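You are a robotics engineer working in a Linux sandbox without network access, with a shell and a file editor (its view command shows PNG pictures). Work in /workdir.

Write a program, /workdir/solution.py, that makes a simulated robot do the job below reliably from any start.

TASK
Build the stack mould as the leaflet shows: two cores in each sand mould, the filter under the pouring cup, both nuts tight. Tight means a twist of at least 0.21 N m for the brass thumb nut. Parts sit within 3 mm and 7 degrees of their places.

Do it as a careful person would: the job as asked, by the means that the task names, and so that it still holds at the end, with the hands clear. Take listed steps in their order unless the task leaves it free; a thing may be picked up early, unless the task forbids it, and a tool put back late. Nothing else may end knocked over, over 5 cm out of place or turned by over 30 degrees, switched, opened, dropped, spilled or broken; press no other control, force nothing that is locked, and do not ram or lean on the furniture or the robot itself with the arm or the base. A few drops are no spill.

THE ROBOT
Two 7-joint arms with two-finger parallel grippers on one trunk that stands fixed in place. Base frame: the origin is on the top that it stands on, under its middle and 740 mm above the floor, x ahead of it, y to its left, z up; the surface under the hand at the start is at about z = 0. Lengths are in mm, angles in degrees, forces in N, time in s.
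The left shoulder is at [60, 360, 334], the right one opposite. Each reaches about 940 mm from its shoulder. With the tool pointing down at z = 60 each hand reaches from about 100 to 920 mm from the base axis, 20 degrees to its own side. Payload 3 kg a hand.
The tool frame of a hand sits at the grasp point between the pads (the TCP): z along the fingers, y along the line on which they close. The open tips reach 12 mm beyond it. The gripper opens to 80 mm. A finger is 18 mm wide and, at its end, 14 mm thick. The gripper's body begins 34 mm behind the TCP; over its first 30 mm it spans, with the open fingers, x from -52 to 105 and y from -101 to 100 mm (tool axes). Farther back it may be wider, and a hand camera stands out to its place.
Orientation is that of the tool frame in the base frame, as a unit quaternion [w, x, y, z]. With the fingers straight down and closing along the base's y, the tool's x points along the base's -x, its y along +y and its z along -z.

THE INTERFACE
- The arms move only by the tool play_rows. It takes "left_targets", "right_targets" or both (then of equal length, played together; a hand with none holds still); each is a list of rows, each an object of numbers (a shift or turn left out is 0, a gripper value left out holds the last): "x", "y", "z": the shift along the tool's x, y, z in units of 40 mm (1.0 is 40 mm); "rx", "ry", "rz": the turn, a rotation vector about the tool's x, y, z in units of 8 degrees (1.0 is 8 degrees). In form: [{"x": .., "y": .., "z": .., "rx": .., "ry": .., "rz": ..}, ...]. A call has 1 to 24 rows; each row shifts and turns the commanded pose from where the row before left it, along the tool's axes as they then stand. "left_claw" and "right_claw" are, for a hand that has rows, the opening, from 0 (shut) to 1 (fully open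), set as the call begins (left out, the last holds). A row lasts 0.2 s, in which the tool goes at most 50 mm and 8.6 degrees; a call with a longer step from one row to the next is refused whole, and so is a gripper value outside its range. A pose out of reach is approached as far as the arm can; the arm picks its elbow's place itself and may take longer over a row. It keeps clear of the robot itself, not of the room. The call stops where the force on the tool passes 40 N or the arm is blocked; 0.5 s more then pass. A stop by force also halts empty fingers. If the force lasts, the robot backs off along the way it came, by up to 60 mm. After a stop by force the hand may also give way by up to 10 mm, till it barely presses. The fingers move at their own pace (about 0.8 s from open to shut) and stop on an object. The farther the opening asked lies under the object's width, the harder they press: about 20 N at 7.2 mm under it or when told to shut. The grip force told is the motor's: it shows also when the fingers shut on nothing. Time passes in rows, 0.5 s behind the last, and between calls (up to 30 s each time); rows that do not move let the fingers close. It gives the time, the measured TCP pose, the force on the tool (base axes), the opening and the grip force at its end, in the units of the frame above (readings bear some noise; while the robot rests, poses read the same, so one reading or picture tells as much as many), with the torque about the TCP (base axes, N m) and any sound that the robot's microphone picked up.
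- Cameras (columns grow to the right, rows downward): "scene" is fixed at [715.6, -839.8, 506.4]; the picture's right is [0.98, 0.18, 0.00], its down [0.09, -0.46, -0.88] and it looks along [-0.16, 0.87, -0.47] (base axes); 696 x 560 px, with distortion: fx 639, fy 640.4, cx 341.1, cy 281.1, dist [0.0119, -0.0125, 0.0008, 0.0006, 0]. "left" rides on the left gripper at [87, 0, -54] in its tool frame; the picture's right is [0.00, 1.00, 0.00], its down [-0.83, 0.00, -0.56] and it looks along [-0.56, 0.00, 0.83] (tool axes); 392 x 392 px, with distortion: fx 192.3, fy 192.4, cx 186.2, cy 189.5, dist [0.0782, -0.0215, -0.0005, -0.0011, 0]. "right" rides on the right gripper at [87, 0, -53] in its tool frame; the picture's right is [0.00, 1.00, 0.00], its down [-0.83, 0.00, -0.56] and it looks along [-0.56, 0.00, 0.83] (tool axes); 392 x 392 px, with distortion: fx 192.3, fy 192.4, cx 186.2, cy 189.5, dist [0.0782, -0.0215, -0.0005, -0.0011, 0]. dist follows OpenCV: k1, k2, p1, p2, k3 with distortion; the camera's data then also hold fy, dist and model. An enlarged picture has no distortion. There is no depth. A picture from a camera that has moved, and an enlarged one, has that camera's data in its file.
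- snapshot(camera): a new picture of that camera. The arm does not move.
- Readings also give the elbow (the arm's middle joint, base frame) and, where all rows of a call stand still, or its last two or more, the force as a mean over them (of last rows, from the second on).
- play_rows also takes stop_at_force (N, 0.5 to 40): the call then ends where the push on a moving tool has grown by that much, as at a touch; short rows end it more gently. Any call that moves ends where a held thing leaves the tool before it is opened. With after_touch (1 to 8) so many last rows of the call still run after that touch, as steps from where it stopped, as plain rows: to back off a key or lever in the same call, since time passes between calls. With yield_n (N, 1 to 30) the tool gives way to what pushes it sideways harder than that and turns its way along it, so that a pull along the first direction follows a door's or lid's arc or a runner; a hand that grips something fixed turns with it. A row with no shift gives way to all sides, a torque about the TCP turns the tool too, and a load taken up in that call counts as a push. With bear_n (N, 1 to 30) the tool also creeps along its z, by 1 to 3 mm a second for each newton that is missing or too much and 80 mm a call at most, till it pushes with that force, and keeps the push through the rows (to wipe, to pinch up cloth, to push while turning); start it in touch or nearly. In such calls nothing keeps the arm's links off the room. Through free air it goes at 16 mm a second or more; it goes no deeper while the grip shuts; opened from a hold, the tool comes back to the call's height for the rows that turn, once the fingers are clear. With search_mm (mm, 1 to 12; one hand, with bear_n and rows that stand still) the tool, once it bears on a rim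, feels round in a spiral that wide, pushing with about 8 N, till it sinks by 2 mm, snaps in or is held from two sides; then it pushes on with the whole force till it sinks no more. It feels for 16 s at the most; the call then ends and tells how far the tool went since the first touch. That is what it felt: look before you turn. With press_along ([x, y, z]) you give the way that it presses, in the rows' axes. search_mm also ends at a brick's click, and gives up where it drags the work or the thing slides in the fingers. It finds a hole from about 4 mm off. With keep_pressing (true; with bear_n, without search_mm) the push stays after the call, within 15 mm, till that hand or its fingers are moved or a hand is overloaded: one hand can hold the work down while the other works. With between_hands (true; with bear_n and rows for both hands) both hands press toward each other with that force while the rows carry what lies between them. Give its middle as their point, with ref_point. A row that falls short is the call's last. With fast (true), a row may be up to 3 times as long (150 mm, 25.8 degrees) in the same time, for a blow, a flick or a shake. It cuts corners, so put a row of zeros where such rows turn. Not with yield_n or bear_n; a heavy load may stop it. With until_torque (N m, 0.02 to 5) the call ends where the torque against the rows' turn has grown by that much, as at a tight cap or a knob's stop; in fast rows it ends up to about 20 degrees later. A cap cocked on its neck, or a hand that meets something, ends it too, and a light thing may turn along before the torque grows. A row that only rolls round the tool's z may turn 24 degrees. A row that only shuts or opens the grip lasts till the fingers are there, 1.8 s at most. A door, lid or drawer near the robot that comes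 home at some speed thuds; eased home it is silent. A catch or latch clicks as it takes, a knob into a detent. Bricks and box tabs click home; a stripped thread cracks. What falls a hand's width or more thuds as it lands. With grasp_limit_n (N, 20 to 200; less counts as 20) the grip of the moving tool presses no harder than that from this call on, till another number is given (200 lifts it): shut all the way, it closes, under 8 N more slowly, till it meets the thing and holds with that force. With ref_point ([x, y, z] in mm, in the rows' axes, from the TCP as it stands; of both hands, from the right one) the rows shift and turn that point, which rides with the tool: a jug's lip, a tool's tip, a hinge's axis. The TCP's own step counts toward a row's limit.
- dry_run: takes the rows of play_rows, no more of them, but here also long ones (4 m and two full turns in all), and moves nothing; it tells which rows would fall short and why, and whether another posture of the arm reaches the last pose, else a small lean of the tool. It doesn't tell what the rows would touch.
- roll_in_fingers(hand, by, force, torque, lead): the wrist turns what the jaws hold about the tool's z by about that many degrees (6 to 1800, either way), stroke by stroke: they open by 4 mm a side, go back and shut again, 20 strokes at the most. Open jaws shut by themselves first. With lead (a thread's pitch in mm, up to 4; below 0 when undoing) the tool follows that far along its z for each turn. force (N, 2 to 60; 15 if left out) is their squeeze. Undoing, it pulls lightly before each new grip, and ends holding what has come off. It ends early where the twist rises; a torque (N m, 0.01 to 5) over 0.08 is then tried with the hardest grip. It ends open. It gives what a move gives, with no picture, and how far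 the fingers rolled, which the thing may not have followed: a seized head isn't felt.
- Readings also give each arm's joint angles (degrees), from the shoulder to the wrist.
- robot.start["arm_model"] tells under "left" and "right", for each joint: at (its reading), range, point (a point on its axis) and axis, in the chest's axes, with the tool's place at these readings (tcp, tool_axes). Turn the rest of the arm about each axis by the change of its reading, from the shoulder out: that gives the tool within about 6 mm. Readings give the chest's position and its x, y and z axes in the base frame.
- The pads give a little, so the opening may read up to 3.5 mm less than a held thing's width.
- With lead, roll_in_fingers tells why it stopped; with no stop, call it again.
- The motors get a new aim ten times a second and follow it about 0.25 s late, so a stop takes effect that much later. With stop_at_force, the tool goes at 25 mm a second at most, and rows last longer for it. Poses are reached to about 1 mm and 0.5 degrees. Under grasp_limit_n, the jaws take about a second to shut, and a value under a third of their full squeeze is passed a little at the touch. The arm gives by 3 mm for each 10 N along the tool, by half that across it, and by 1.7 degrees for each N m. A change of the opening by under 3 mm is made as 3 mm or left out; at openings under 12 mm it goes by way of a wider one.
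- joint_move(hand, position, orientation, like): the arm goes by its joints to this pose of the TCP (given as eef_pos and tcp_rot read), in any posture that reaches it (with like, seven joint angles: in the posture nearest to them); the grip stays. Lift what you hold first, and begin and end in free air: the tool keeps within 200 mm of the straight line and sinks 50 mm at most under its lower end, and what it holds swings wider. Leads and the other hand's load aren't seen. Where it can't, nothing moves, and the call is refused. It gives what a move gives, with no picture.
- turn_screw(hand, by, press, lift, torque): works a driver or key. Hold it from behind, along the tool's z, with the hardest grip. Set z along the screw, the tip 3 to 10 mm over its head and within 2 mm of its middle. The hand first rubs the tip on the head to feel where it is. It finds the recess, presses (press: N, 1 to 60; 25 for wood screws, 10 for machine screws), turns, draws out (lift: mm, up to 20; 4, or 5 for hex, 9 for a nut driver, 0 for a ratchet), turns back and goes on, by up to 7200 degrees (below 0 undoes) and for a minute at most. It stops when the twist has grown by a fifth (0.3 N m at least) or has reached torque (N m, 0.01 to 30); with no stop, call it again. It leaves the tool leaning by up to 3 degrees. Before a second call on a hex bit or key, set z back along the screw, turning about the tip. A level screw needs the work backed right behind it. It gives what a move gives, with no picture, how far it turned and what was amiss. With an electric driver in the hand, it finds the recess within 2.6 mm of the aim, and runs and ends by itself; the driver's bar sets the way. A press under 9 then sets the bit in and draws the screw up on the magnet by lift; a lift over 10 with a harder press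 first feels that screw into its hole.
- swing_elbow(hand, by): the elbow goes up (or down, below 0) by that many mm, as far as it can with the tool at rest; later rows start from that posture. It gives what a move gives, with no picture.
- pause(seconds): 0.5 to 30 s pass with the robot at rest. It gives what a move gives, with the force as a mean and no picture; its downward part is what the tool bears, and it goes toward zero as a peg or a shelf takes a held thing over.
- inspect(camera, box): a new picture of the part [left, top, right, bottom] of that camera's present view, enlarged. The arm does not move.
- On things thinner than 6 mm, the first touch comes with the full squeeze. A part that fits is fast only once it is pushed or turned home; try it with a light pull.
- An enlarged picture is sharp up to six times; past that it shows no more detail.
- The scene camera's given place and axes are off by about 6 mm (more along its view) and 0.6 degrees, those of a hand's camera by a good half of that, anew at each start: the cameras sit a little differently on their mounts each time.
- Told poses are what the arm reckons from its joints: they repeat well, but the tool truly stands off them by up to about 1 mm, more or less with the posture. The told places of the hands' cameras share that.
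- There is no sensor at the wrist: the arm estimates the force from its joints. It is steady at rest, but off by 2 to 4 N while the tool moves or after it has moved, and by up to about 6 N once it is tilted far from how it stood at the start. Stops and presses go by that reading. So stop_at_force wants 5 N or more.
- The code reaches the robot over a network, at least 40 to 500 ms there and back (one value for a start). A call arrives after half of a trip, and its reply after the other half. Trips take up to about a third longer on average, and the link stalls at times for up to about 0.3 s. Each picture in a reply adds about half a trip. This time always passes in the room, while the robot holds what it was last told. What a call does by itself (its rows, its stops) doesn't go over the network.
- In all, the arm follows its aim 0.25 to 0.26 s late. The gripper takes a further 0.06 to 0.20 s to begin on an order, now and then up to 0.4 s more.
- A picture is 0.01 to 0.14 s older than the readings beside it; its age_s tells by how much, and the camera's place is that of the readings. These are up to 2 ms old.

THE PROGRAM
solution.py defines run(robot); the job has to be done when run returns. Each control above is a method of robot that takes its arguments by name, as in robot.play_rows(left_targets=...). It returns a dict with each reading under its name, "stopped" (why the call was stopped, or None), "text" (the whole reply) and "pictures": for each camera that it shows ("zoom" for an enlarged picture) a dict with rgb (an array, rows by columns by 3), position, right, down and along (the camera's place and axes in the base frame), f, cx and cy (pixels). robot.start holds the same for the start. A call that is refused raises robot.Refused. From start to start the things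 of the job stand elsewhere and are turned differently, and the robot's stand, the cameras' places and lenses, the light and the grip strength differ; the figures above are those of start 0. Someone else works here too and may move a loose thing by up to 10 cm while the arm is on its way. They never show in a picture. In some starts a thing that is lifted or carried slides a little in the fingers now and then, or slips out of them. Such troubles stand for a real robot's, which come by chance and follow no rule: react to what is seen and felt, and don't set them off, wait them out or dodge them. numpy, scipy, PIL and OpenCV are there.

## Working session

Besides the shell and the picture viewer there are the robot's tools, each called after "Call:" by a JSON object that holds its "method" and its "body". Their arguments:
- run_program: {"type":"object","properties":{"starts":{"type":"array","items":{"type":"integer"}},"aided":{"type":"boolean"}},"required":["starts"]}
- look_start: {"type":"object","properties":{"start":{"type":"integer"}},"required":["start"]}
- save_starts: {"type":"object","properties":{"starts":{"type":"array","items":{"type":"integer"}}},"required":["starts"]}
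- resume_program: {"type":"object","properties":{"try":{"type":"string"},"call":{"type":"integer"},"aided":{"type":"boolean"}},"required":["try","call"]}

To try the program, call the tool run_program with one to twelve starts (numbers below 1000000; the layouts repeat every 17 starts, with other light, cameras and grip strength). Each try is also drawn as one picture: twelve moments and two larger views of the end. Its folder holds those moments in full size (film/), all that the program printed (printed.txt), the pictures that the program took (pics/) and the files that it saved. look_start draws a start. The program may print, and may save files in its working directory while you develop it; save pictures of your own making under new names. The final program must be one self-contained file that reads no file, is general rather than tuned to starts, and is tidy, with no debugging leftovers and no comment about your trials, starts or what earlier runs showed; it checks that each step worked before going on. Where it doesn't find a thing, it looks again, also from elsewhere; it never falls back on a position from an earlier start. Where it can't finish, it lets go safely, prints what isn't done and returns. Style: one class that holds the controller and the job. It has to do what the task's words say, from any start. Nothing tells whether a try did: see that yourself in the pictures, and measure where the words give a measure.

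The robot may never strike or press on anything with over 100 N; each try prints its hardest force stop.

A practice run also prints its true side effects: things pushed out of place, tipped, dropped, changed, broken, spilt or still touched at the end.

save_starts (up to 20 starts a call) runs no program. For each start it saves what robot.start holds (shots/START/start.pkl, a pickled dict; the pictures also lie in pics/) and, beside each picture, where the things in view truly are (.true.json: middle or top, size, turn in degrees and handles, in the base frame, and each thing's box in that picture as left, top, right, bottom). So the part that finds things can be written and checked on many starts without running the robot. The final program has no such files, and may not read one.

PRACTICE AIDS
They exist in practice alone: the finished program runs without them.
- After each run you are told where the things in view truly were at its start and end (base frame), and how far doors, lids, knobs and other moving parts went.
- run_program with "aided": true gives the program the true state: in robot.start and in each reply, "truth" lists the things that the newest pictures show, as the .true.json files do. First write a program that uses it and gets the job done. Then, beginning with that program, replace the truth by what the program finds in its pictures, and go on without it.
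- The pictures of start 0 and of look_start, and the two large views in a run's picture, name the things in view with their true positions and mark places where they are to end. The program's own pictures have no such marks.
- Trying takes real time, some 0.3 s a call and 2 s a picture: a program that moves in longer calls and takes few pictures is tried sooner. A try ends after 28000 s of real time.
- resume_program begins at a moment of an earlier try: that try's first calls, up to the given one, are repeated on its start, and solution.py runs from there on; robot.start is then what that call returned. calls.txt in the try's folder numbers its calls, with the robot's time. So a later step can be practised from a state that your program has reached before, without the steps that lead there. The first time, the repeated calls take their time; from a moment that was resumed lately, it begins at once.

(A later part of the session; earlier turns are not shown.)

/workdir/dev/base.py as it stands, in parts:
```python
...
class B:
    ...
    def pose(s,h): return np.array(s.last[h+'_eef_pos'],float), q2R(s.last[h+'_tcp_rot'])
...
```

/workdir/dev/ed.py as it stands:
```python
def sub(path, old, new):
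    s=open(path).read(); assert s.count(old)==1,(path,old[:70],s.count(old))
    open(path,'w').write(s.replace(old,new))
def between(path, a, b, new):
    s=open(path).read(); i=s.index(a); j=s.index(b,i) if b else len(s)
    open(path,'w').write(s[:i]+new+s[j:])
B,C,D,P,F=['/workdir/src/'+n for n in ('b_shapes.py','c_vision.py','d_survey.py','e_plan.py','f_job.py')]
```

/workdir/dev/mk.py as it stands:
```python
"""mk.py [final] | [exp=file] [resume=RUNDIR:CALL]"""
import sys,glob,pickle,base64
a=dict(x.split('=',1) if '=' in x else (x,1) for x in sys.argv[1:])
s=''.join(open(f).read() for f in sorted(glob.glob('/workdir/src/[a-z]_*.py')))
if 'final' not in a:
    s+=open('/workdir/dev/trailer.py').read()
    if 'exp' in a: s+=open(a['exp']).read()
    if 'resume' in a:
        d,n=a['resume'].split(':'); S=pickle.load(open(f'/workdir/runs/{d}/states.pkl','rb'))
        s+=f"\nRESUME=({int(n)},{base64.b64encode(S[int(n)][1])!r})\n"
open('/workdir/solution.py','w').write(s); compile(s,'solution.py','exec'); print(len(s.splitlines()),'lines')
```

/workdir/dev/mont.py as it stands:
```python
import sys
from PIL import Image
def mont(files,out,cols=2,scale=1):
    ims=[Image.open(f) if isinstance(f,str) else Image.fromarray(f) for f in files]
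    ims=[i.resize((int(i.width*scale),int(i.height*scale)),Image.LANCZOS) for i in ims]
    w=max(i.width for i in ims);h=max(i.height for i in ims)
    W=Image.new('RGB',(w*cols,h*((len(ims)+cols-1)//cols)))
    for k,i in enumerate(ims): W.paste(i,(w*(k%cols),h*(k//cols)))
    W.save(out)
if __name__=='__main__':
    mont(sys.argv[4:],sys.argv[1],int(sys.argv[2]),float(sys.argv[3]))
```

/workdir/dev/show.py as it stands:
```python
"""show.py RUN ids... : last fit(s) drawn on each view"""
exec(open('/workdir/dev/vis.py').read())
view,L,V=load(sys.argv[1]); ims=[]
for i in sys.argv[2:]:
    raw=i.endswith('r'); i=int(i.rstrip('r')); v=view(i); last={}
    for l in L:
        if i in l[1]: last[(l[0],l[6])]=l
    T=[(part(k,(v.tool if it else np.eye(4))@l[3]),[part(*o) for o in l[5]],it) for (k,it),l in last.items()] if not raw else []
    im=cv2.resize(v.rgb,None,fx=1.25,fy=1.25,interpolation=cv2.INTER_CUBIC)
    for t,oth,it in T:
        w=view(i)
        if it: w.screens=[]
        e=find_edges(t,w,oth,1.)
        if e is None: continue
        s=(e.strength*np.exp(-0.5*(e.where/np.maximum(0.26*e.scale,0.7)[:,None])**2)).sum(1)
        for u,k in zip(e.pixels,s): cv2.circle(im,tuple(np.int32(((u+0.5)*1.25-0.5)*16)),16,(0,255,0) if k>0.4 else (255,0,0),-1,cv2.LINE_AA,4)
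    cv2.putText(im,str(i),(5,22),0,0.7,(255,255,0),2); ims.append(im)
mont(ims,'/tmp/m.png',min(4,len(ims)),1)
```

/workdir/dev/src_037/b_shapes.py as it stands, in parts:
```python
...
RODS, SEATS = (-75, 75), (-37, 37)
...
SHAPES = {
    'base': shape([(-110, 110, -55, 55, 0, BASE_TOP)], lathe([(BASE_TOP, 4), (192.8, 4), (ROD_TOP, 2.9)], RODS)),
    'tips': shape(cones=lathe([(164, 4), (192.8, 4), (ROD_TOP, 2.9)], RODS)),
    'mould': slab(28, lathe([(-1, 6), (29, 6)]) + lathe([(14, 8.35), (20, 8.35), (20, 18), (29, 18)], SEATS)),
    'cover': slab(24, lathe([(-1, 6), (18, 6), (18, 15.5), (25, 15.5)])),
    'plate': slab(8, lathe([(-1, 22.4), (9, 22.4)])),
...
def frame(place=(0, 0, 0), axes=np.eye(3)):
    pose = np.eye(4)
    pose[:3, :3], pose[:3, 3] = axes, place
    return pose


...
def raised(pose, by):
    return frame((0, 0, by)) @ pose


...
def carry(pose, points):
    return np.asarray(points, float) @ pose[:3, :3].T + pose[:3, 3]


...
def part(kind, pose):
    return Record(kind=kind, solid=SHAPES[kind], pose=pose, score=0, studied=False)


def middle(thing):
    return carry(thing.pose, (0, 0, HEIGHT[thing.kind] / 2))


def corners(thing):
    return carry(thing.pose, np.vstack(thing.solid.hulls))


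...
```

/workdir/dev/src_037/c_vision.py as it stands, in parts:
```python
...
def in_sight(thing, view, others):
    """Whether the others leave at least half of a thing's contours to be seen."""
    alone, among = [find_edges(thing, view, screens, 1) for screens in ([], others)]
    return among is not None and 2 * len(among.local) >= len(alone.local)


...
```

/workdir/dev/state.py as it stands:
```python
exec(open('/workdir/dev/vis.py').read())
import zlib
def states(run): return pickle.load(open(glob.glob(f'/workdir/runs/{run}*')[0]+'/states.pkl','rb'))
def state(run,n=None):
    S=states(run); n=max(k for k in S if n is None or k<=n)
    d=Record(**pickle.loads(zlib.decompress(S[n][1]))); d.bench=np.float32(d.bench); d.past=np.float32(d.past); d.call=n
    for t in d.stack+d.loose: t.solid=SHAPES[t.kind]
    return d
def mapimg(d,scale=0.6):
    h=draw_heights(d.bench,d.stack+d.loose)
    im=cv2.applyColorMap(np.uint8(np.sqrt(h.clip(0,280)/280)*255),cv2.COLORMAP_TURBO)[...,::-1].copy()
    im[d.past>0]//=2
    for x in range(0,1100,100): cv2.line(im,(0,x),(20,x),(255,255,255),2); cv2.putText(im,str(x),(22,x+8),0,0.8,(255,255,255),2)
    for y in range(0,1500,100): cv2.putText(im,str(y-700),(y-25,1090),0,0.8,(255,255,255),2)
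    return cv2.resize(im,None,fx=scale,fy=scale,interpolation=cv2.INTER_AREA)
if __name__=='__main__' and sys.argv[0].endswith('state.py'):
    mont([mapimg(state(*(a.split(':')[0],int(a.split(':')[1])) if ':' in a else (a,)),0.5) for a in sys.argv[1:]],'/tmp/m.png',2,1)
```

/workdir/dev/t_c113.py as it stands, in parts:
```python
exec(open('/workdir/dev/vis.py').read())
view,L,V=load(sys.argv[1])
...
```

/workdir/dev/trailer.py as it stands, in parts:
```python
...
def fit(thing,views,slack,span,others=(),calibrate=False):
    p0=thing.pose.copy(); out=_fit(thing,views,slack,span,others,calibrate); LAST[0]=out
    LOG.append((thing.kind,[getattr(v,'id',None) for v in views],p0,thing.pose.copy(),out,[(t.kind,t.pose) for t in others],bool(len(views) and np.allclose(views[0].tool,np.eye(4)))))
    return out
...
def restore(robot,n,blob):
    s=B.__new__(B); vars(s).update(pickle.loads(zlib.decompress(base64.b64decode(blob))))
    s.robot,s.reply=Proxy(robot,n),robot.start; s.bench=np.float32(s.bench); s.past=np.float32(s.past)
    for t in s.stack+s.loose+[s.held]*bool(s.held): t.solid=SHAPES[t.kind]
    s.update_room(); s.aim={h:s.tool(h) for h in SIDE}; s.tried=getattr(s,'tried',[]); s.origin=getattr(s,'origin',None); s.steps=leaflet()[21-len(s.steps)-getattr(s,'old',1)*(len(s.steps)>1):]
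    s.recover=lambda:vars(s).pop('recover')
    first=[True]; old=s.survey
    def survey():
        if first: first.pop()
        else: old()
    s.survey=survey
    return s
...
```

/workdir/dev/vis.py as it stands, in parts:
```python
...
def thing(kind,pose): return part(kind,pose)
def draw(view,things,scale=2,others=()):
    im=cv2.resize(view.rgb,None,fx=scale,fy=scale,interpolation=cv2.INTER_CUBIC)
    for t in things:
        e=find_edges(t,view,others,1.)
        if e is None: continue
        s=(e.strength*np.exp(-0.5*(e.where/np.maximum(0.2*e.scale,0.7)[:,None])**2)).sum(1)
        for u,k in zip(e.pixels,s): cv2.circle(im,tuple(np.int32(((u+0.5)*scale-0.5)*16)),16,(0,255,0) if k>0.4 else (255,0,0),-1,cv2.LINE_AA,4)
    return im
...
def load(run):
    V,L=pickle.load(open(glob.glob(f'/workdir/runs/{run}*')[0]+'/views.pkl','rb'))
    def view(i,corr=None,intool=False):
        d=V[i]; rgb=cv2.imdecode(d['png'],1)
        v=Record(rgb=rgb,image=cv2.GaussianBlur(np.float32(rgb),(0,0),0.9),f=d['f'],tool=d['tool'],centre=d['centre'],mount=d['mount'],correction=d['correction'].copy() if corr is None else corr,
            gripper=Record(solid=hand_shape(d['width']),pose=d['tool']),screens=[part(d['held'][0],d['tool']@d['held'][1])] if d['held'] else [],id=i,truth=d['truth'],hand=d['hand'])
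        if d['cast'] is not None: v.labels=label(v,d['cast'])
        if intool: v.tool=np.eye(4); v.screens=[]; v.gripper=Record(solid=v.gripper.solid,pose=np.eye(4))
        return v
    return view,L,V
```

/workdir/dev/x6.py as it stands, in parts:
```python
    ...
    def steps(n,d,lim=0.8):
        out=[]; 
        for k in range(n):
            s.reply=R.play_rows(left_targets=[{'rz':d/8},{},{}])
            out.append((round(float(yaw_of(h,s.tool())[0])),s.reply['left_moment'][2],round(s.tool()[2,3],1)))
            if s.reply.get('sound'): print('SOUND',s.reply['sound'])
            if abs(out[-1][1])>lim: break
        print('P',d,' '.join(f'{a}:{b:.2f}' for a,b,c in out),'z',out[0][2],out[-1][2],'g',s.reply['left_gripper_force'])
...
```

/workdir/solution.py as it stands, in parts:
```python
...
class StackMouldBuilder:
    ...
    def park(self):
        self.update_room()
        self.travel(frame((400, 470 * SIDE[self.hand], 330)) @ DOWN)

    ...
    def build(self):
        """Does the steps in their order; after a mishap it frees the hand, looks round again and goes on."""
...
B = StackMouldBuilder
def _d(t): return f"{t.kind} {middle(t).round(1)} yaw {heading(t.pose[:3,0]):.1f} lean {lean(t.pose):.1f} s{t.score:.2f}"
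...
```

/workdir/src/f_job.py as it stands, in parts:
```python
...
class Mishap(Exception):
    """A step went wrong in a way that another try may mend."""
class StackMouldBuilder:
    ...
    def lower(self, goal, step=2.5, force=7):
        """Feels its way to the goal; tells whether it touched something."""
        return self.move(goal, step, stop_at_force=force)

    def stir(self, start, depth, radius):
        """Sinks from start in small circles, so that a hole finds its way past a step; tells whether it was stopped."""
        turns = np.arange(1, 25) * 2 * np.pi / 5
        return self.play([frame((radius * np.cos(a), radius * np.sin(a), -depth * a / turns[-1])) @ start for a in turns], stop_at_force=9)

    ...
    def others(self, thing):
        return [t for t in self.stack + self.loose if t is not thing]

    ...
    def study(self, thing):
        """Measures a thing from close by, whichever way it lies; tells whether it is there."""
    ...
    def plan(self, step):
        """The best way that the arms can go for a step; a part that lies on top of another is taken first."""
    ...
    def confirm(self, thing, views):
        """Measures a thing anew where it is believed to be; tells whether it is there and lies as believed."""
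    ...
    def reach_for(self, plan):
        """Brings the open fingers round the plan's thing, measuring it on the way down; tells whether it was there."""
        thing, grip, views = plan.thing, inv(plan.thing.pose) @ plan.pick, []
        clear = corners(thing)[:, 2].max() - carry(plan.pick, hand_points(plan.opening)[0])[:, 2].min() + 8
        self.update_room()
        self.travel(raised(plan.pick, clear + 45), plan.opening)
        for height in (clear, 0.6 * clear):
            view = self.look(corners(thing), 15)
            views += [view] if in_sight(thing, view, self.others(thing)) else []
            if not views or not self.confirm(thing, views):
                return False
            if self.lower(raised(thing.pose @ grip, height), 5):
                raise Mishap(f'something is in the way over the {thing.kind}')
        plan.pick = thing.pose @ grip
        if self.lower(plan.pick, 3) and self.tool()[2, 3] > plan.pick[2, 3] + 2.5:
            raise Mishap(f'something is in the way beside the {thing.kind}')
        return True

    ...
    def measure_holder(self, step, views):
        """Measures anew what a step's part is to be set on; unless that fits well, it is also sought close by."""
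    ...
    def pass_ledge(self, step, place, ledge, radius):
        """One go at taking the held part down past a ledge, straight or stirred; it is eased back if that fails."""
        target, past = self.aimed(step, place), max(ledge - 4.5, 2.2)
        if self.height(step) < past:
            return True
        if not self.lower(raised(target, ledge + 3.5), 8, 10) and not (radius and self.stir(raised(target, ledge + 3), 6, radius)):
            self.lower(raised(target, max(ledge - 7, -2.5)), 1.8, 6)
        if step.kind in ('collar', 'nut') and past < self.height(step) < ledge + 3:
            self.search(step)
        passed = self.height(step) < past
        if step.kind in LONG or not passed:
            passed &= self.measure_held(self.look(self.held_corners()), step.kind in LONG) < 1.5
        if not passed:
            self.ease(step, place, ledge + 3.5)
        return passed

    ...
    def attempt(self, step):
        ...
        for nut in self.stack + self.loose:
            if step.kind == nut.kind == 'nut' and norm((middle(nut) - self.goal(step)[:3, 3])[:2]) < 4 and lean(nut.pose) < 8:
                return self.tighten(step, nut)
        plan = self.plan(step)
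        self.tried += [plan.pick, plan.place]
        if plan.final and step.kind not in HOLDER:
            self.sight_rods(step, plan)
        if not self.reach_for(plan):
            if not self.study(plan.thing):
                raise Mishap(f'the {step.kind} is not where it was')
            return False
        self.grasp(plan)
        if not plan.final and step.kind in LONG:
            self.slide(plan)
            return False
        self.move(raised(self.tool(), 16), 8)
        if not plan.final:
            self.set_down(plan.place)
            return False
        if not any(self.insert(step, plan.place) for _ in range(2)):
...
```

```bash
cd /workdir && python - <<'E'
exec(open('dev/ed.py').read())
sub(F,"""        if not self.lower(raised(target, ledge + 3.5), 8, 10) and not (radius and self.stir(raised(target, ledge + 3), 6, radius)):
            self.lower(raised(target, max(ledge - 7, -2.5)), 1.8, 6)
""","""        depth, force = (10, 12) if step.kind == 'filter' else (7, 6)
        if not self.lower(raised(target, ledge + 3.5), 8, 10) and not (radius and self.stir(raised(target, ledge + 3), 6, radius)):
            self.lower(raised(target, ledge - depth), 1.8, force)
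""")
E
awk '/STEP 17/{f=1} /STEP 18/{f=0} f' runs/037_start104/printed.txt | grep -v "^      #" | grep -v "^     \(core\|mould\|cover\|plate\|base\|filter\)" | sed -e 's/^ *//' | cut -c1-175 | head -70
```

```text
STEP 17 collar 75 call 576 t 1069 real 1979
PLAN 0.3s collar [596.  520.9   6.4] yaw -0.0 lean 0.0 s0.79 left final True w22 c6.5 [596.5 518.6  17.2] tw -49 tilt 28 roll 0 -> [423.7 160.7 178.2] tw -4 tilt 28 roll 0
holder v165 base [447.   91.6  97.5] yaw 108.3 lean 0.0 s0.65 moved [ 0.37 -0.14  0.1 ] sup [0.91] | true [447.0, 91.0, 97.0] 108.0 0
holder v166 base [447.   91.6  97.8] yaw 108.3 lean 0.0 s0.65 moved [-0.07  0.03  0.34] sup [0.91 0.83] | true [447.0, 91.0, 97.0] 108.0 0
confirm v167 True collar [596.2 520.5   6.4] yaw -0.0 lean 0.0 s0.79 moved [ 0.2 -0.4 -0. ] sup [0.69] 
confirm v168 False collar [596.2 520.5   6.4] yaw -0.0 lean 0.0 s0.79 moved [0. 0. 0.] sup [0.69 0.15] 
study v171 True collar [596.2 520.5   6.4] yaw -0.0 lean 0.0 s0.79 -> collar [596.3 520.9   6.3] yaw 0.0 lean 0.0 s0.76 
STEP 17 collar 75 call 597 t 1100 real 2074
PLAN 0.3s collar [596.3 520.9   6.3] yaw 0.0 lean 0.0 s0.76 left final True w22 c7.8 [595.8 518.6  17.1] tw -73 tilt 28 roll -0 -> [425.5 161.7 178.6] tw 44 tilt 28 roll 0
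holder v172 base [446.7  91.3  97.9] yaw 108.3 lean 0.0 s0.65 moved [-0.25 -0.31  0.07] sup [0.92] | true [447.0, 91.0, 97.0] 108.0 0
holder v173 base [446.7  91.4  98.1] yaw 108.3 lean 0.0 s0.65 moved [-0.03  0.11  0.24] sup [0.88 0.85] | true [447.0, 91.0, 97.0] 108.0 0
confirm v174 True collar [595.8 520.5   6.3] yaw 0.0 lean 0.0 s0.76 moved [-0.5 -0.4  0. ] sup [0.69] 
confirm v175 False collar [595.8 520.5   6.3] yaw 0.0 lean 0.0 s0.76 moved [0. 0. 0.] sup [0.59 0.14] 
study v178 True collar [595.8 520.5   6.3] yaw 0.0 lean 0.0 s0.76 -> collar [596.1 520.9   6.3] yaw 0.0 lean 0.0 s0.81 
STEP 17 collar 75 call 618 t 1136 real 2153
PLAN 0.3s collar [596.1 520.9   6.3] yaw 0.0 lean 0.0 s0.81 left final True w22 c10.7 [596.6 518.6  17.2] tw -49 tilt 28 roll 0 -> [422.  160.6 178.9] tw -46 tilt 28 roll 0
holder v179 base [446.9  91.3  98.1] yaw 108.3 lean 0.0 s0.65 moved [ 0.23 -0.08  0.  ] sup [0.9] | true [447.0, 91.0, 97.0] 108.0 0
holder v180 base [447.1  91.4  97.7] yaw 108.3 lean 0.0 s0.65 moved [ 0.21  0.02 -0.4 ] sup [0.76 0.76] | true [447.0, 91.0, 97.0] 108.0 0
confirm v181 True collar [596.2 520.6   6.3] yaw 0.0 lean 0.0 s0.81 moved [ 0.1 -0.3  0. ] sup [0.75] 
confirm v182 False collar [596.2 520.6   6.3] yaw 0.0 lean 0.0 s0.81 moved [0. 0. 0.] sup [0.72 0.15] 
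study v185 True collar [596.2 520.6   6.3] yaw 0.0 lean 0.0 s0.81 -> collar [596.2 521.    6.3] yaw 0.0 lean 0.0 s0.81 
STEP 17 collar 75 call 639 t 1168 real 2218
PLAN 0.2s collar [596.2 521.    6.3] yaw 0.0 lean 0.0 s0.81 left final True w22 c11.9 [595.8 518.7  17.1] tw -74 tilt 28 roll -0 -> [425.9 163.1 178.5] tw 86 tilt 28 roll 0
holder v186 base [446.6  91.3  97.8] yaw 108.3 lean 0.0 s0.65 moved [-0.55 -0.04  0.1 ] sup [0.88] | true [447.0, 91.0, 97.0] 108.0 0
holder v187 base [446.6  91.2  98.2] yaw 108.3 lean 0.0 s0.65 moved [-0.01 -0.1   0.38] sup [0.87 0.83] | true [447.0, 91.0, 97.0] 108.0 0
confirm v188 True collar [595.7 520.6   6.3] yaw 0.0 lean 0.0 s0.81 moved [-0.5 -0.4  0. ] sup [0.76] 
confirm v189 False collar [595.7 520.6   6.3] yaw 0.0 lean 0.0 s0.81 moved [0. 0. 0.] sup [0.49 0.18] 
swing_elbow 21 t 1204.4 [631.1, 477.0, 90.6] elbow [258.9, 452.9, 576.1] q [ -32   28   20  123  -24   28 -143] None None None 
study v192 True collar [595.7 520.6   6.3] yaw 0.0 lean 0.0 s0.81 -> collar [596.  521.1   6.4] yaw 0.0 lean 0.0 s0.79 
STEP 17 collar 75 call 661 t 1206 real 2259
PLAN 0.2s collar [596.  521.1   6.4] yaw 0.0 lean 0.0 s0.79 left final True w22 c15.3 [596.5 518.8  17.2] tw -49 tilt 28 roll -0 -> [424.6 164.2 179. ] tw 121 tilt 28 roll 0
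holder v193 base [446.6  90.9  98.3] yaw 108.3 lean 0.0 s0.65 moved [ 0.02 -0.33  0.09] sup [0.89] | true [447.0, 91.0, 97.0] 108.0 0
holder v194 base [446.6  90.8  98.3] yaw 108.3 lean 0.0 s0.65 moved [ 0.02 -0.07 -0.03] sup [0.88 0.86] | true [447.0, 91.0, 97.0] 108.0 0
confirm v195 True collar [595.9 520.7   6.4] yaw 0.0 lean 0.0 s0.79 moved [-0.1 -0.4 -0. ] sup [0.76] 
confirm v196 False collar [595.9 520.7   6.4] yaw 0.0 lean 0.0 s0.79 moved [0. 0. 0.] sup [0.73 0.16] 
study v199 True collar [595.9 520.7   6.4] yaw 0.0 lean 0.0 s0.79 -> collar [596.2 521.    6.4] yaw 0.0 lean 0.0 s0.79 
STEP 17 collar 75 call 683 t 1243 real 2294
PLAN 0.3s collar [596.2 521.    6.4] yaw 0.0 lean 0.0 s0.79 left final True w22 c16.7 [595.7 518.8  17.2] tw -74 tilt 28 roll -0 -> [424.5 160.2 179.1] tw 20 tilt 28 roll 0
holder v200 base [447.   91.2  98.2] yaw 108.3 lean 0.0 s0.65 moved [ 0.37  0.41 -0.03] sup [0.91] | true [447.0, 91.0, 97.0] 108.0 0
holder v201 base [447.   91.3  97.7] yaw 108.3 lean 0.0 s0.65 moved [-0.03  0.07 -0.56] sup [0.83 0.88] | true [447.0, 91.0, 97.0] 108.0 0
confirm v202 True collar [596.1 520.8   6.4] yaw 0.0 lean 0.0 s0.79 moved [-0.1 -0.3 -0. ] sup [0.77] 
confirm v203 False collar [596.1 520.8   6.4] yaw 0.0 lean 0.0 s0.79 moved [0. 0. 0.] sup [0.59 0.12] 
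study v206 True collar [596.1 520.8   6.4] yaw 0.0 lean 0.0 s0.79 -> collar [596.1 521.1   6.5] yaw 0.0 lean 0.0 s0.76 
STEP 17 collar 75 call 704 t 1278 real 2330
PLAN 0.4s collar [596.1 521.1   6.5] yaw 0.0 lean 0.0 s0.76 left final True w22 c19.4 [595.5 518.3  17.5] tw -73 tilt 36 roll 0 -> [422.9 159.6 178.7] tw -28 tilt 36 roll 0
holder v207 base [447.   91.3  97.8] yaw 108.3 lean 0.0 s0.65 moved [0.08 0.03 0.14] sup [0.88] | true [447.0, 91.0, 97.0] 108.0 0
holder v208 base [447.1  91.4  97.8] yaw 108.3 lean 0.0 s0.65 moved [0.02 0.1  0.03] sup [0.84 0.89] | true [447.0, 91.0, 97.0] 108.0 0
confirm v209 True collar [596.1 520.9   6.5] yaw 0.0 lean 0.0 s0.76 moved [ 0.  -0.2  0. ] sup [0.83] 
confirm v210 True collar [596.  520.9   6.5] yaw 0.0 lean 0.0 s0.76 moved [-0.1  0.   0. ] sup [0.78 0.83] 
held v211 turn 0.3 shift [ 0.37 -0.12 -0.09] sup [0.91] collar [423.2 162.8 223.8] yaw 0.1 lean 0.4 s0.00 
holder v211 base [446.4  90.5  97.9] yaw 108.3 lean 0.0 s0.65 moved [-0.6  -0.9   0.05] sup [0.79] | true [447.0, 91.0, 97.0] 108.0 0
ledge 33 r0 True h26.3
ledge 6.5 r0 True h-0.2
insert True
seated v212 True collar [423.7 161.9 167.8] yaw 108.3 lean 0.0 s0.00 off [ 0.7  0.2 -0.1] sup [0.9] 
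```

```bash
cd /workdir && python dev/show.py 037_start104 167 168 174 175 167r 168r 174r 175r
```

```text
(no output)
```

View /tmp/m.png

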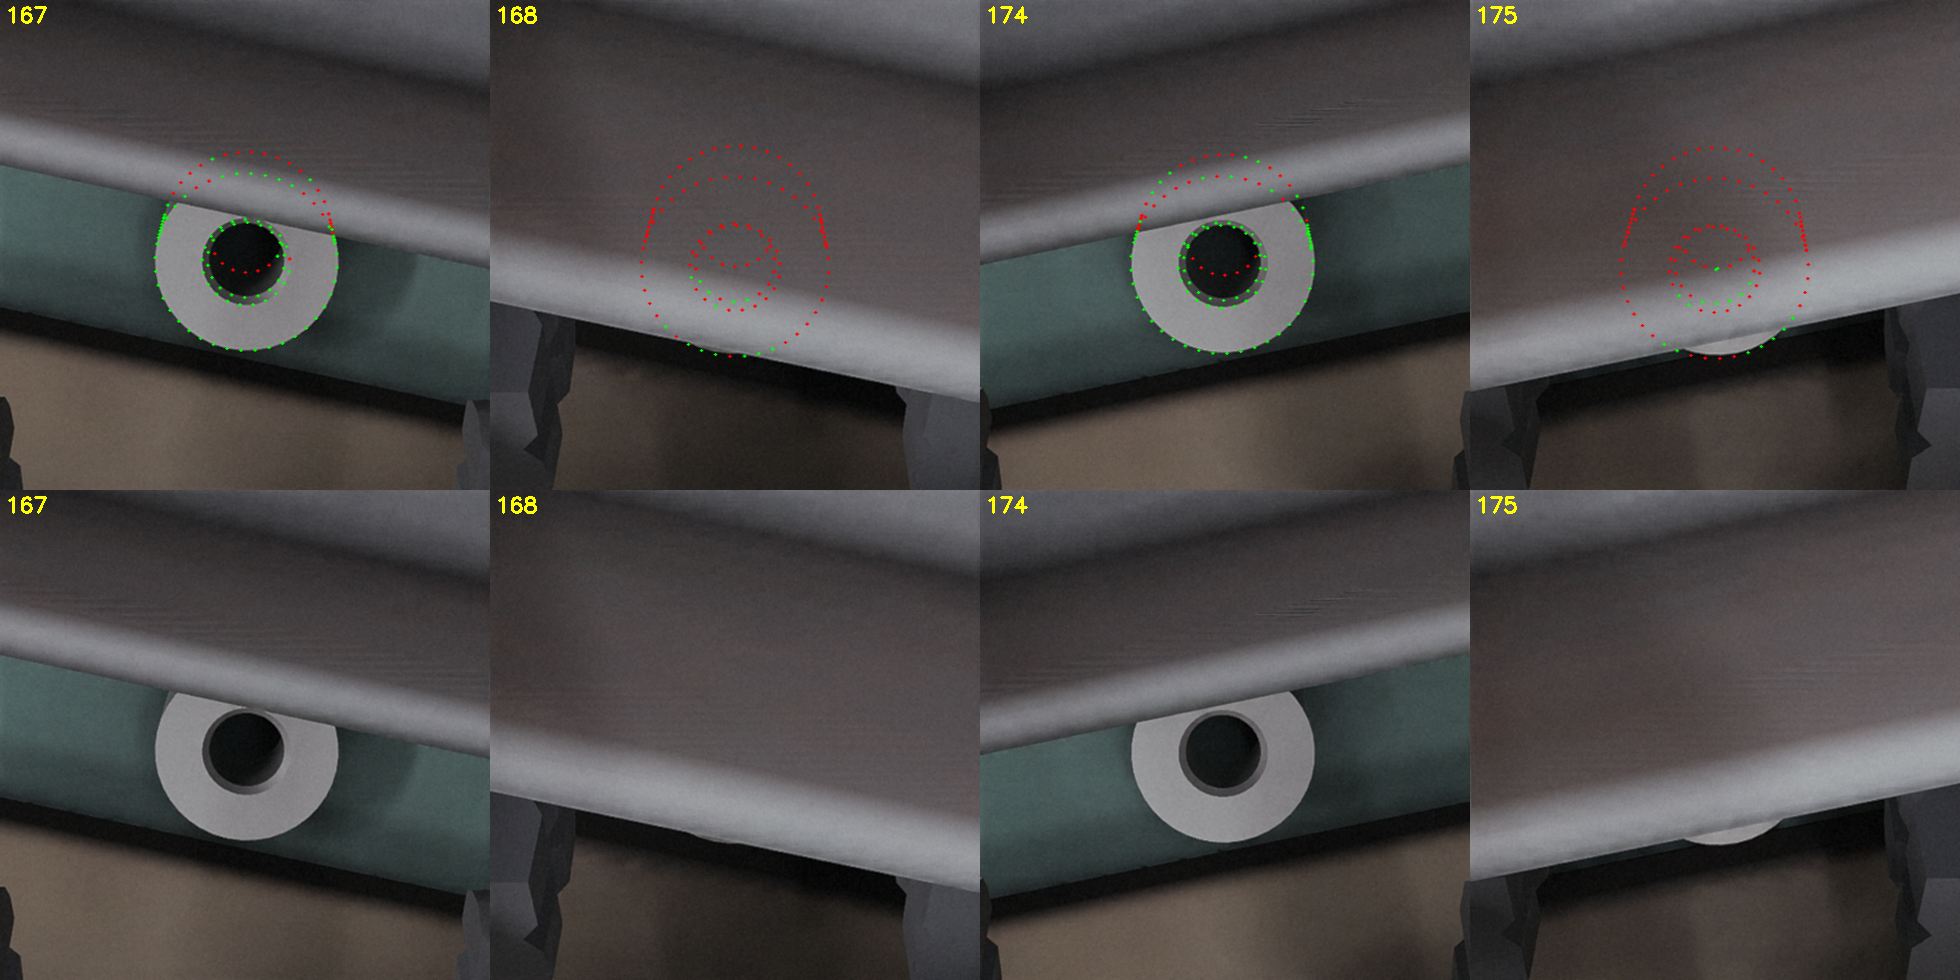

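```bash
cd /workdir && python - <<'E'
exec(open('dev/ed.py').read())
sub(F,"""            views += [view] if in_sight(thing, view, self.others(thing)) else []
            if not views or not self.confirm(thing, views):
                return False
""","""            if in_sight(thing, view, self.others(thing)) and self.confirm(thing, views + [view]):
                views.append(view)
            elif not views and not thing.hidden:
                return False
""")
sub(F,'''        """Brings the open fingers round the plan's thing, measuring it on the way down; tells whether it was there."""
''','''        """Brings the open fingers round the plan's thing, measuring it on the way down; tells whether it was there.

        A thing that is hidden from above is taken where it was just seen from the sides.
        """
''')
sub(F,"""            if not self.study(plan.thing):
                raise Mishap(f'the {step.kind} is not where it was')
            return False
""","""            believed = corners(plan.thing)
            if not self.study(plan.thing):
                raise Mishap(f'the {step.kind} is not where it was')
            plan.thing.hidden = norm(corners(plan.thing)[:, None] - believed, axis=2).min(axis=1).max() < 3
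            return False
""")
sub(B,"score=0, studied=False)","score=0, studied=False, hidden=False)")
sub('/workdir/dev/trailer.py',"t.solid=SHAPES[t.kind]\n","t.solid=SHAPES[t.kind]; t.hidden=getattr(t,'hidden',False)\n")
E
grep -n "hidden" src/*.py; cat > dev/t_holder.py <<'E'
exec(open('/workdir/dev/vis.py').read())
for run in sys.argv[1:]:
    view,L,V=load(run); n=0; out=[]
    for l in L:
        if l[0]!='tips': continue
        views=[view(i) for i in l[1]]; others=[part(*o) for o in l[5]]; n+=1
        near=any(k=='plate' for k,_ in l[5]); slack=(0,0,0,4,4,1.5) if near else (0,0,2,4,4,1.5); tries=[]
        for x,y in product((0,-5,5),repeat=2):
            tries.append(part('tips',frame((x,y,-l[2][2,3]))@l[2])); tries[-1].score=fit(tries[-1],views,slack,5,others).max()-0.05*(len(tries)>1)
            if tries[-1].score>0.7: break
        f=max(tries,key=lambda t:t.score); d=carry(f.pose,[(x,0,194) for x in RODS])-carry(l[3],[(x,0,194) for x in RODS])
        if abs(d[:,:2]).max()>0.5 or abs(d[:,2]).max()>1: out.append(f"v{l[1]} {l[4].max():.2f}->{f.score:.2f} k{[t is f for t in tries].index(True)} {d.round(1).tolist()}")
    print(run,n,*out[:5],sep='\n   ')
E
for r in 037_start110 037_start113 037_start112 035_start69 035_start75 035_start76 037_start104 035_start81; do (python dev/t_holder.py $r > /tmp/h_$r 2>&1 &) ; done; sleep 75; cat /tmp/h_03*
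```

```text
src/b_shapes.py:183:    return Record(kind=kind, solid=SHAPES[kind], pose=pose, score=0, studied=False, hidden=False)
src/f_job.py:416:        A thing that is hidden from above is taken where it was just seen from the sides.
src/f_job.py:426:            elif not views and not thing.hidden:
src/f_job.py:713:            plan.thing.hidden = norm(corners(plan.thing)[:, None] - believed, axis=2).min(axis=1).max() < 3
035_start69
   30
   v[349] 0.79->0.79 k0 [[0.7, -0.1, -0.8], [0.7, -0.1, -0.8]]
   v[358] 0.75->0.78 k0 [[-0.2, -1.1, -1.1], [-0.2, -1.1, -1.1]]
   v[368] 0.91->0.92 k0 [[0.3, -0.7, -1.2], [0.3, -0.7, -1.2]]
   v[372] 0.82->0.84 k0 [[0.4, -1.0, -1.2], [0.4, -1.0, -1.2]]
035_start75
   24
035_start76
   24
035_start81
   26
   v[163] 0.70->0.75 k6 [[1.8, -1.7, 0.5], [1.8, -1.7, 0.5]]
   v[165] 0.80->0.75 k0 [[-0.2, 0.1, 1.2], [-0.2, 0.1, 1.2]]
   v[165, 166] 0.80->0.79 k0 [[-0.7, 0.5, 1.1], [-0.7, 0.5, 1.1]]
   v[196] 0.90->0.90 k0 [[0.2, 0.7, 1.8], [0.2, 0.7, 1.8]]
   v[196, 197] 0.88->0.89 k0 [[0.1, 0.5, 1.2], [0.1, 0.5, 1.2]]
037_start104
   36
   v[179] 0.90->0.90 k0 [[-0.1, -0.2, -1.0], [-0.1, -0.2, -1.0]]
   v[193] 0.89->0.89 k0 [[0.2, 0.2, -1.1], [0.2, 0.2, -1.1]]
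   v[200] 0.91->0.91 k0 [[0.2, -0.2, -1.1], [0.2, -0.2, -1.1]]
   v[223] 0.82->0.83 k0 [[0.5, -0.0, -0.6], [0.5, -0.0, -0.6]]
037_start110
   5
   v[50] 0.55->0.74 k2 [[1.9, -0.3, -1.3], [2.4, 5.5, -1.3]]
   v[50, 51] 0.53->0.74 k2 [[2.7, -0.5, -1.7], [3.3, 6.3, -1.7]]
   v[135] 0.45->0.53 k2 [[-1.5, 3.7, -2.7], [-1.4, 4.9, -2.7]]
037_start112
   24
   v[214] 0.78->0.78 k0 [[-0.3, 0.5, 0.6], [-0.3, 0.5, 0.6]]
037_start113
   22
   v[87] 0.68->0.75 k0 [[-0.6, 0.1, 4.1], [-0.6, 0.5, 4.1]]
   v[87, 88] 0.58->0.64 k0 [[-0.8, 0.1, 4.8], [-0.7, 0.8, 4.8]]
   v[127] 0.68->0.77 k0 [[-0.6, -0.0, 4.7], [-0.6, -0.3, 4.7]]
   v[127, 128] 0.67->0.72 k0 [[-0.8, 0.0, 5.0], [-0.8, -0.4, 5.0]]
   v[182] 0.57->0.67 k0 [[0.6, -0.6, 4.8], [0.6, -0.1, 4.8]]
```

```bash
cd /workdir && grep -n -B3 -A6 "holder v163" runs/035_start81/printed.txt | grep -v "^[0-9]*-      #" | cut -c1-170; cat > /tmp/v.py <<'E'
exec(open('/workdir/dev/vis.py').read())
view,L,V=load('035_start81')
l=[l for l in L if l[0]=='tips' and l[1]==[163]][0]; v=view(163); ims=[]
for x,y in ((0,0),(5,0)):
    t=part('tips',frame((x,y,-l[2][2,3]))@l[2]); s=fit(t,[v],(0,0,0,4,4,1.5),5,[part(*o) for o in l[5]]); print(s,middle(t),middle(part('tips',l[2])),middle(part('tips',l[3]))); ims.append(draw(v,[t],2,[part(*o) for o in l[5]]))
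mont(ims,'/tmp/m.png',2,1)
E
python /tmp/v.py
```

```text
564-   held v163 turn 0.3 shift [-0.18  0.26 -0.34] sup [0.86] collar [591.7  88.7 221.6] yaw -1.3 lean 0.4 s0.00 
565:   holder v163 base [527.  127.9  96.3] yaw 149.1 lean 0.0 s0.50 moved [-0.7   0.87 -0.48] sup [0.7] | true [528.0, 126.0, 97.0] -31.0 0
569-   ledge 33 r0 True h25.5
[0.68629885] [526.83676318 128.05115162  96.58280481] [527.72358323 126.9991887   96.75619538] [527.0238149  127.86630255  96.27459686]
[0.79998325] [528.86991967 126.12323185  96.81838181] [527.72358323 126.9991887   96.75619538] [527.0238149  127.86630255  96.27459686]
```

View /tmp/m.png

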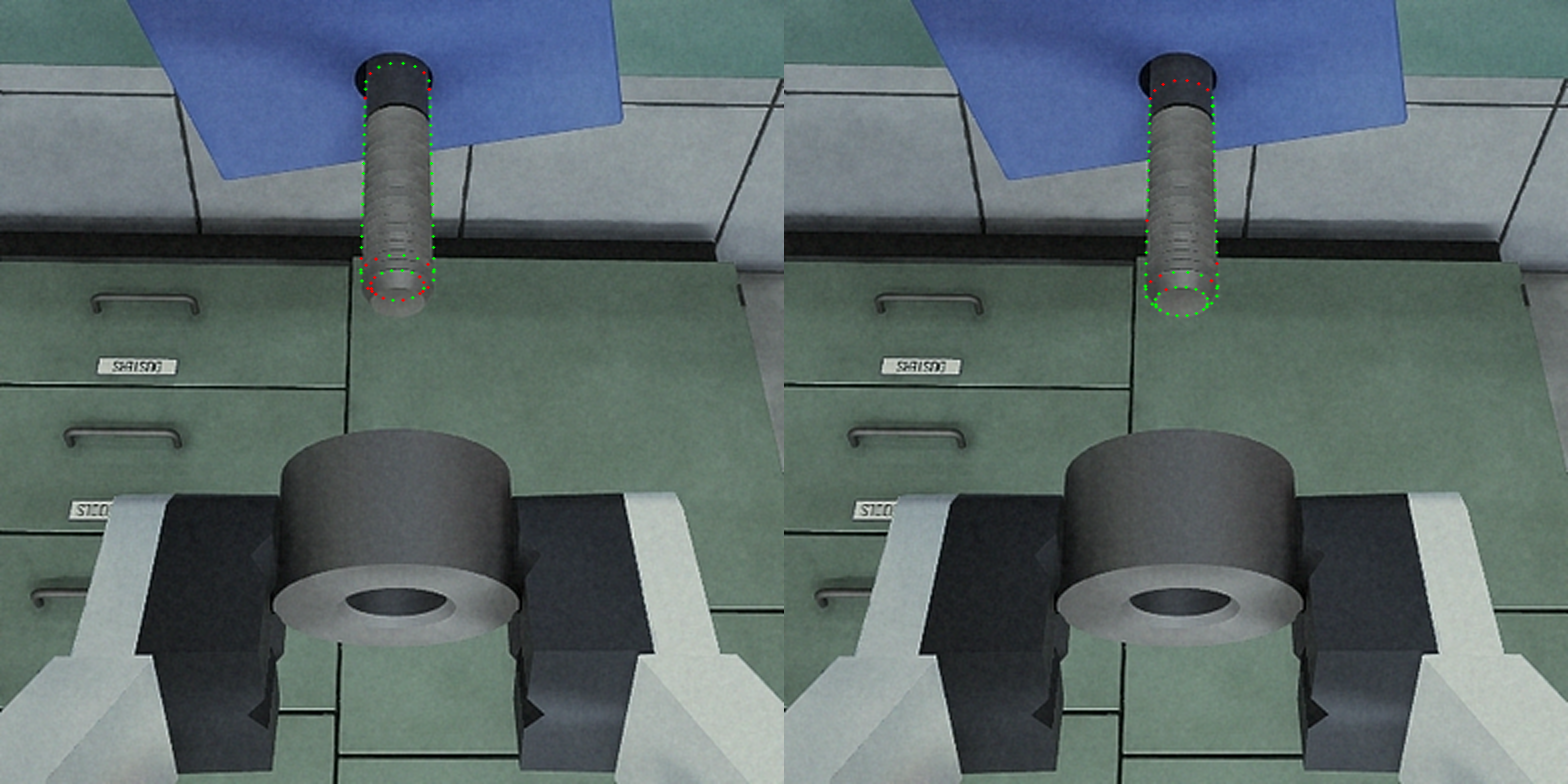

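```bash
cd /workdir && python - <<'E'
exec(open('dev/ed.py').read())
between(F,"    def measure_holder(self, step, views):","        found = max(tries, key=lambda t: t.score)\n        if found.score < 0.45:",'''    def measure_holder(self, step, views):
        """Measures anew what a step's part is to be set on, seeking it where it was and close by."""
        holder = self.holder(step)
        kind, others = 'tips' if holder.kind == 'base' else holder.kind, [t for t in self.stack[1:] if t is not holder]
        slack = (0, 0, 0, 4, 4, 1.5) if kind == 'tips' and step.x else (0, 0, 2, 4, 4, 1.5)
        tries = [part(kind, frame((x, y, holder.level - holder.pose[2, 3])) @ holder.pose) for x, y in product((0, -4, 4), repeat=2)]
        for found in tries:
            found.score = fit(found, views, slack, 5, others).max() - 0.05 * (found is not tries[0])
''')
E
cat > dev/t_holder.py <<'E'
exec(open('/workdir/dev/vis.py').read())
for run in sys.argv[1:]:
    view,L,V=load(run); n=0; out=[]; t0=time.time()
    import re
    ids={(int(m.group(1))) for m in re.finditer(r'holder v(\d+)',open(glob.glob(f'/workdir/runs/{run}*')[0]+'/printed.txt').read())}
    for l in L:
        if l[6] or not l[1] or l[1][-1] not in ids or l[0] not in('tips','mould','cover','plate'): continue
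        views=[view(i) for i in l[1]]; others=[part(*o) for o in l[5]]; n+=1
        near=l[0]=='tips' and any(k=='plate' for k,_ in l[5]); slack=(0,0,0,4,4,1.5) if near else (0,0,2,4,4,1.5)
        levels=np.array({'tips':[0],'mould':[17,45,73,101],'cover':[129],'plate':[153]}[l[0]]); level=levels[abs(levels-l[2][2,3]).argmin()]
        tries=[part(l[0],frame((x,y,level-l[2][2,3]))@l[2]) for x,y in product((0,-4,4),repeat=2)]
        for t in tries: t.score=fit(t,views,slack,5,others).max()-0.05*(t is not tries[0])
        f=max(tries,key=lambda t:t.score); k=[t is f for t in tries].index(True)
        T=[x for x in views[0].truth if (l[0] if l[0]!='tips' else 'base') in x['name']]
        if k and T:
            c=min(T,key=lambda x:norm(middle(f)-x['centre']))['centre']
            out.append(f"{l[0]} v{l[1]} {tries[0].score:.2f}->{f.score:.2f} k{k} err {(middle(tries[0])-c)[:2].round(1)}->{(middle(f)-c)[:2].round(1)}")
    print(run,n,f'{(time.time()-t0)/n:.1f}s',*out[:6],sep='\n   ')
E
nproc; rm /tmp/h_03*; ls -d runs/035_* runs/037_* | sed 's/runs.//' | xargs -P 8 -I{} sh -c 'OMP_NUM_THREADS=1 python dev/t_holder.py {} > /tmp/h_{} 2>&1'; cat /tmp/h_03* | tr '\n' ' ' | sed -e 's/ 03\([57]\)_/\n03\1_/g' -e 's/   */ | /g'
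```

```text
2
035_start68 | 44 | 2.0s
035_start69 | 50 | 2.0s
035_start71 | 46 | 2.1s | mould v[88] 0.57->0.64 k7 err [-0.3 -0.7]->[-0.2 -0.7] | mould v[140] 0.68->0.69 k5 err [-1. | -0.2]->[-1. | -0.2] | tips v[180] 0.78->0.79 k6 err [0.4 1.7]->[ 0.5 -1.2]
035_start72 | 45 | 2.1s
035_start73 | 46 | 2.0s
035_start74 | 44 | 2.0s | tips v[174] 0.69->0.72 k4 err [-1. | 1.3]->[ 0.6 -1.6]
035_start75 | 44 | 2.0s | mould v[114] 0.68->0.70 k6 err [ 0.2 -0.7]->[ 0.2 -0.7]
035_start76 | 44 | 2.1s | tips v[59, 60] 0.65->0.66 k3 err [-0.3 -0.5]->[-0.6 -0.6] | mould v[162] 0.61->0.62 k5 err [-0.8 -0.3]->[-0.8 -0.3]
035_start77 | 76 | 2.0s | mould v[111] 0.73->0.76 k3 err [ 0.4 -0.2]->[ 0.4 -0.2] | mould v[154] 0.67->0.68 k7 err [0.8 0.2]->[0.8 0.2] | tips v[239] 0.71->0.75 k7 err [-3.1 | 1.2]->[ 0.8 -0.5] | tips v[245] 0.72->0.75 k6 err [-3.5 | 1.7]->[-1.1 | 0.6] | tips v[253, 254] 0.77->0.78 k2 err [0.4 0.6]->[0.3 0.6] | tips v[278] 0.67->0.77 k4 err [1.5 1.7]->[-0.2 -1.2]
035_start80 | 44 | 2.0s
035_start81 | 46 | 2.0s | mould v[134] 0.69->0.71 k6 err [-0. | 0.2]->[0. | 0.1] | tips v[163] 0.69->0.75 k1 err [-1.2 | 2.1]->[0.7 0.3] | tips v[165] 0.75->0.81 k6 err [-2.7 | 2.2]->[-0.3 | 0.8] | plate v[249] 0.76->0.77 k5 err [-0.1 | 0.1]->[-0.2 | 0.2]
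035_start82 | 44 | 2.0s
037_start102 | 44 | 1.9s | tips v[190] 0.73->0.77 k1 err [-1.8 | 1.5]->[-0.1 -0.9]
037_start103 | 44 | 2.0s
037_start104 | 56 | 2.0s | tips v[163] 0.74->0.80 k1 err [-0.3 | 0.7]->[ 1.5 -0.4]
037_start106 | 44 | 2.0s
037_start108 | 54 | 1.6s | mould v[93] 0.59->0.64 k8 err [-0.2 | 0.8]->[-0.2 | 0.8]
037_start110 | 4 | 1.1s | tips v[50] 0.55->0.74 k2 err [-3.3 -1.9]->[-1.1 | 0.7] | tips v[50, 51] 0.47->0.74 k2 err [-3.9 -2.4]->[-1.1 | 0.8]
037_start111 | 45 | 1.7s | tips v[197] 0.61->0.76 k4 err [0.1 0.7]->[ 0.6 -0.4]
037_start112 | 44 | 1.7s | mould v[73] 0.60->0.68 k2 err [-0.3 | 0. ]->[-0.4 -0.1]
037_start113 | 30 | 1.5s
037_start115 | 47 | 1.7s | tips v[172] 0.71->0.78 k7 err [-3. | 1.6]->[ 0.3 -0. ] | tips v[187] 0.64->0.65 k7 err [-1.9 | 1.9]->[ 3.7 -1.7]
037_start117 | 44 | 1.6s | mould v[60] 0.56->0.62 k6 err [-0.8 | 0.1]->[-0.4 | 0.1]
037_start118 | 44 | 1.3s | mould v[163] 0.54->0.54 k7 err [ 0.4 -0. ]->[ 0.3 -0.1] 
```

```bash
cd /workdir
cat > dev/x38.py <<'E'

def experiment(s):
    s.steps=s.steps[:1]
    s.screw_down=lambda st,nut:(print('WOULD SCREW',_d(nut)),True)[1]
    s.park=lambda:None if not s.steps else B.park(s)
    s.build()
E
python dev/mk.py exp=dev/x38.py resume=037_start111:750 && python -m pyflakes solution.py 2>/dev/null | head
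```

```text
1759 lines
```

Call:
{"method": "resume_program", "body": {"try": "037_start111", "call": 750, "aided": true}}

```text
start 111: the program ran to its end; ended at 1315 s after 50 calls; force stops 0; side effects: sm nut1 is still touched; picture: runs/038_start111/film.png
truly, at the start (base frame, mm): mould stack base middle [463.0, 124.0, 97.0], turned 157.0 degrees; sand mould middle [203.0, -172.0, 24.0], turned 135.0 degrees; white core middle [252.0, -328.0, 12.0], turned -10.0 degrees; white core middle [269.0, -275.0, 22.0], turned 139.0 degrees; sand mould middle [265.0, -110.0, 24.0], turned 135.0 degrees; white core middle [174.0, -254.0, 8.0], turned -44.0 degrees; sand mould middle [327.0, -47.0, 24.0], turned 135.0 degrees; white core middle [439.0, -228.0, 22.0], turned 79.0 degrees; sand mould middle [599.0, 224.0, 24.0], turned 135.0 degrees; white core middle [486.0, -162.0, 22.0], turned 101.0 degrees; brown cover mould middle [661.0, 286.0, 22.0], turned 135.0 degrees; foam filter middle [682.0, 124.0, 19.0], turned 45.0 degrees; blue clamp plate middle [723.0, 348.0, 24.0], turned 135.0 degrees; spacer collar middle [783.0, 228.0, 16.0], turned 45.0 degrees; spacer collar middle [790.0, 364.0, 6.0], turned -52.0 degrees; pouring cup middle [753.0, 152.0, 36.0], turned 45.0 degrees
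truly, at the end (base frame, mm): mould stack base middle [463.0, 124.0, 97.0], turned 157.0 degrees; sand mould middle [463.0, 124.0, 115.0], turned 157.0 degrees; sand mould middle [463.0, 124.0, 87.0], turned 157.0 degrees; sand mould middle [463.0, 124.0, 59.0], turned 157.0 degrees; sand mould middle [462.0, 123.0, 31.0], turned 157.0 degrees; brown cover mould middle [462.0, 124.0, 141.0], turned 157.0 degrees; foam filter middle [462.0, 124.0, 156.0], turned 4.0 degrees; blue clamp plate middle [462.0, 124.0, 157.0], turned 157.0 degrees; spacer collar middle [394.0, 154.0, 167.0], turned -11.0 degrees; pouring cup middle [753.0, 152.0, 36.0], turned 45.0 degrees; brass thumb nut middle [532.0, 94.0, 180.0], turned 59.0 degrees; brass thumb nut middle [394.0, 154.0, 187.0], turned -81.0 degrees; stack mould leaflet middle [180.0, 229.0, 133.0], turned 43.0 degrees; sand mould board middle [304.0, -149.0, 5.0], turned 45.0 degrees; mould clamp board middle [700.0, 247.0, 10.0], turned 45.0 degrees
                                                                                                                                                                                                                                                                                                                                                                                                                                                                                                                                                                                                                                                                                                                                                                                                                                                                                                                                                                                                                                                                                                                                                                                                                                                                                                                                                                                                                                   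                                                                                                                                                                                                                                                                                                                                                                                                                                                                                                                                                                                                                                                                                                                                                                                                                                                                                                                                                                                                                                                                                                                         END t 1314.7 real 2112 left 0 surveys 3
```

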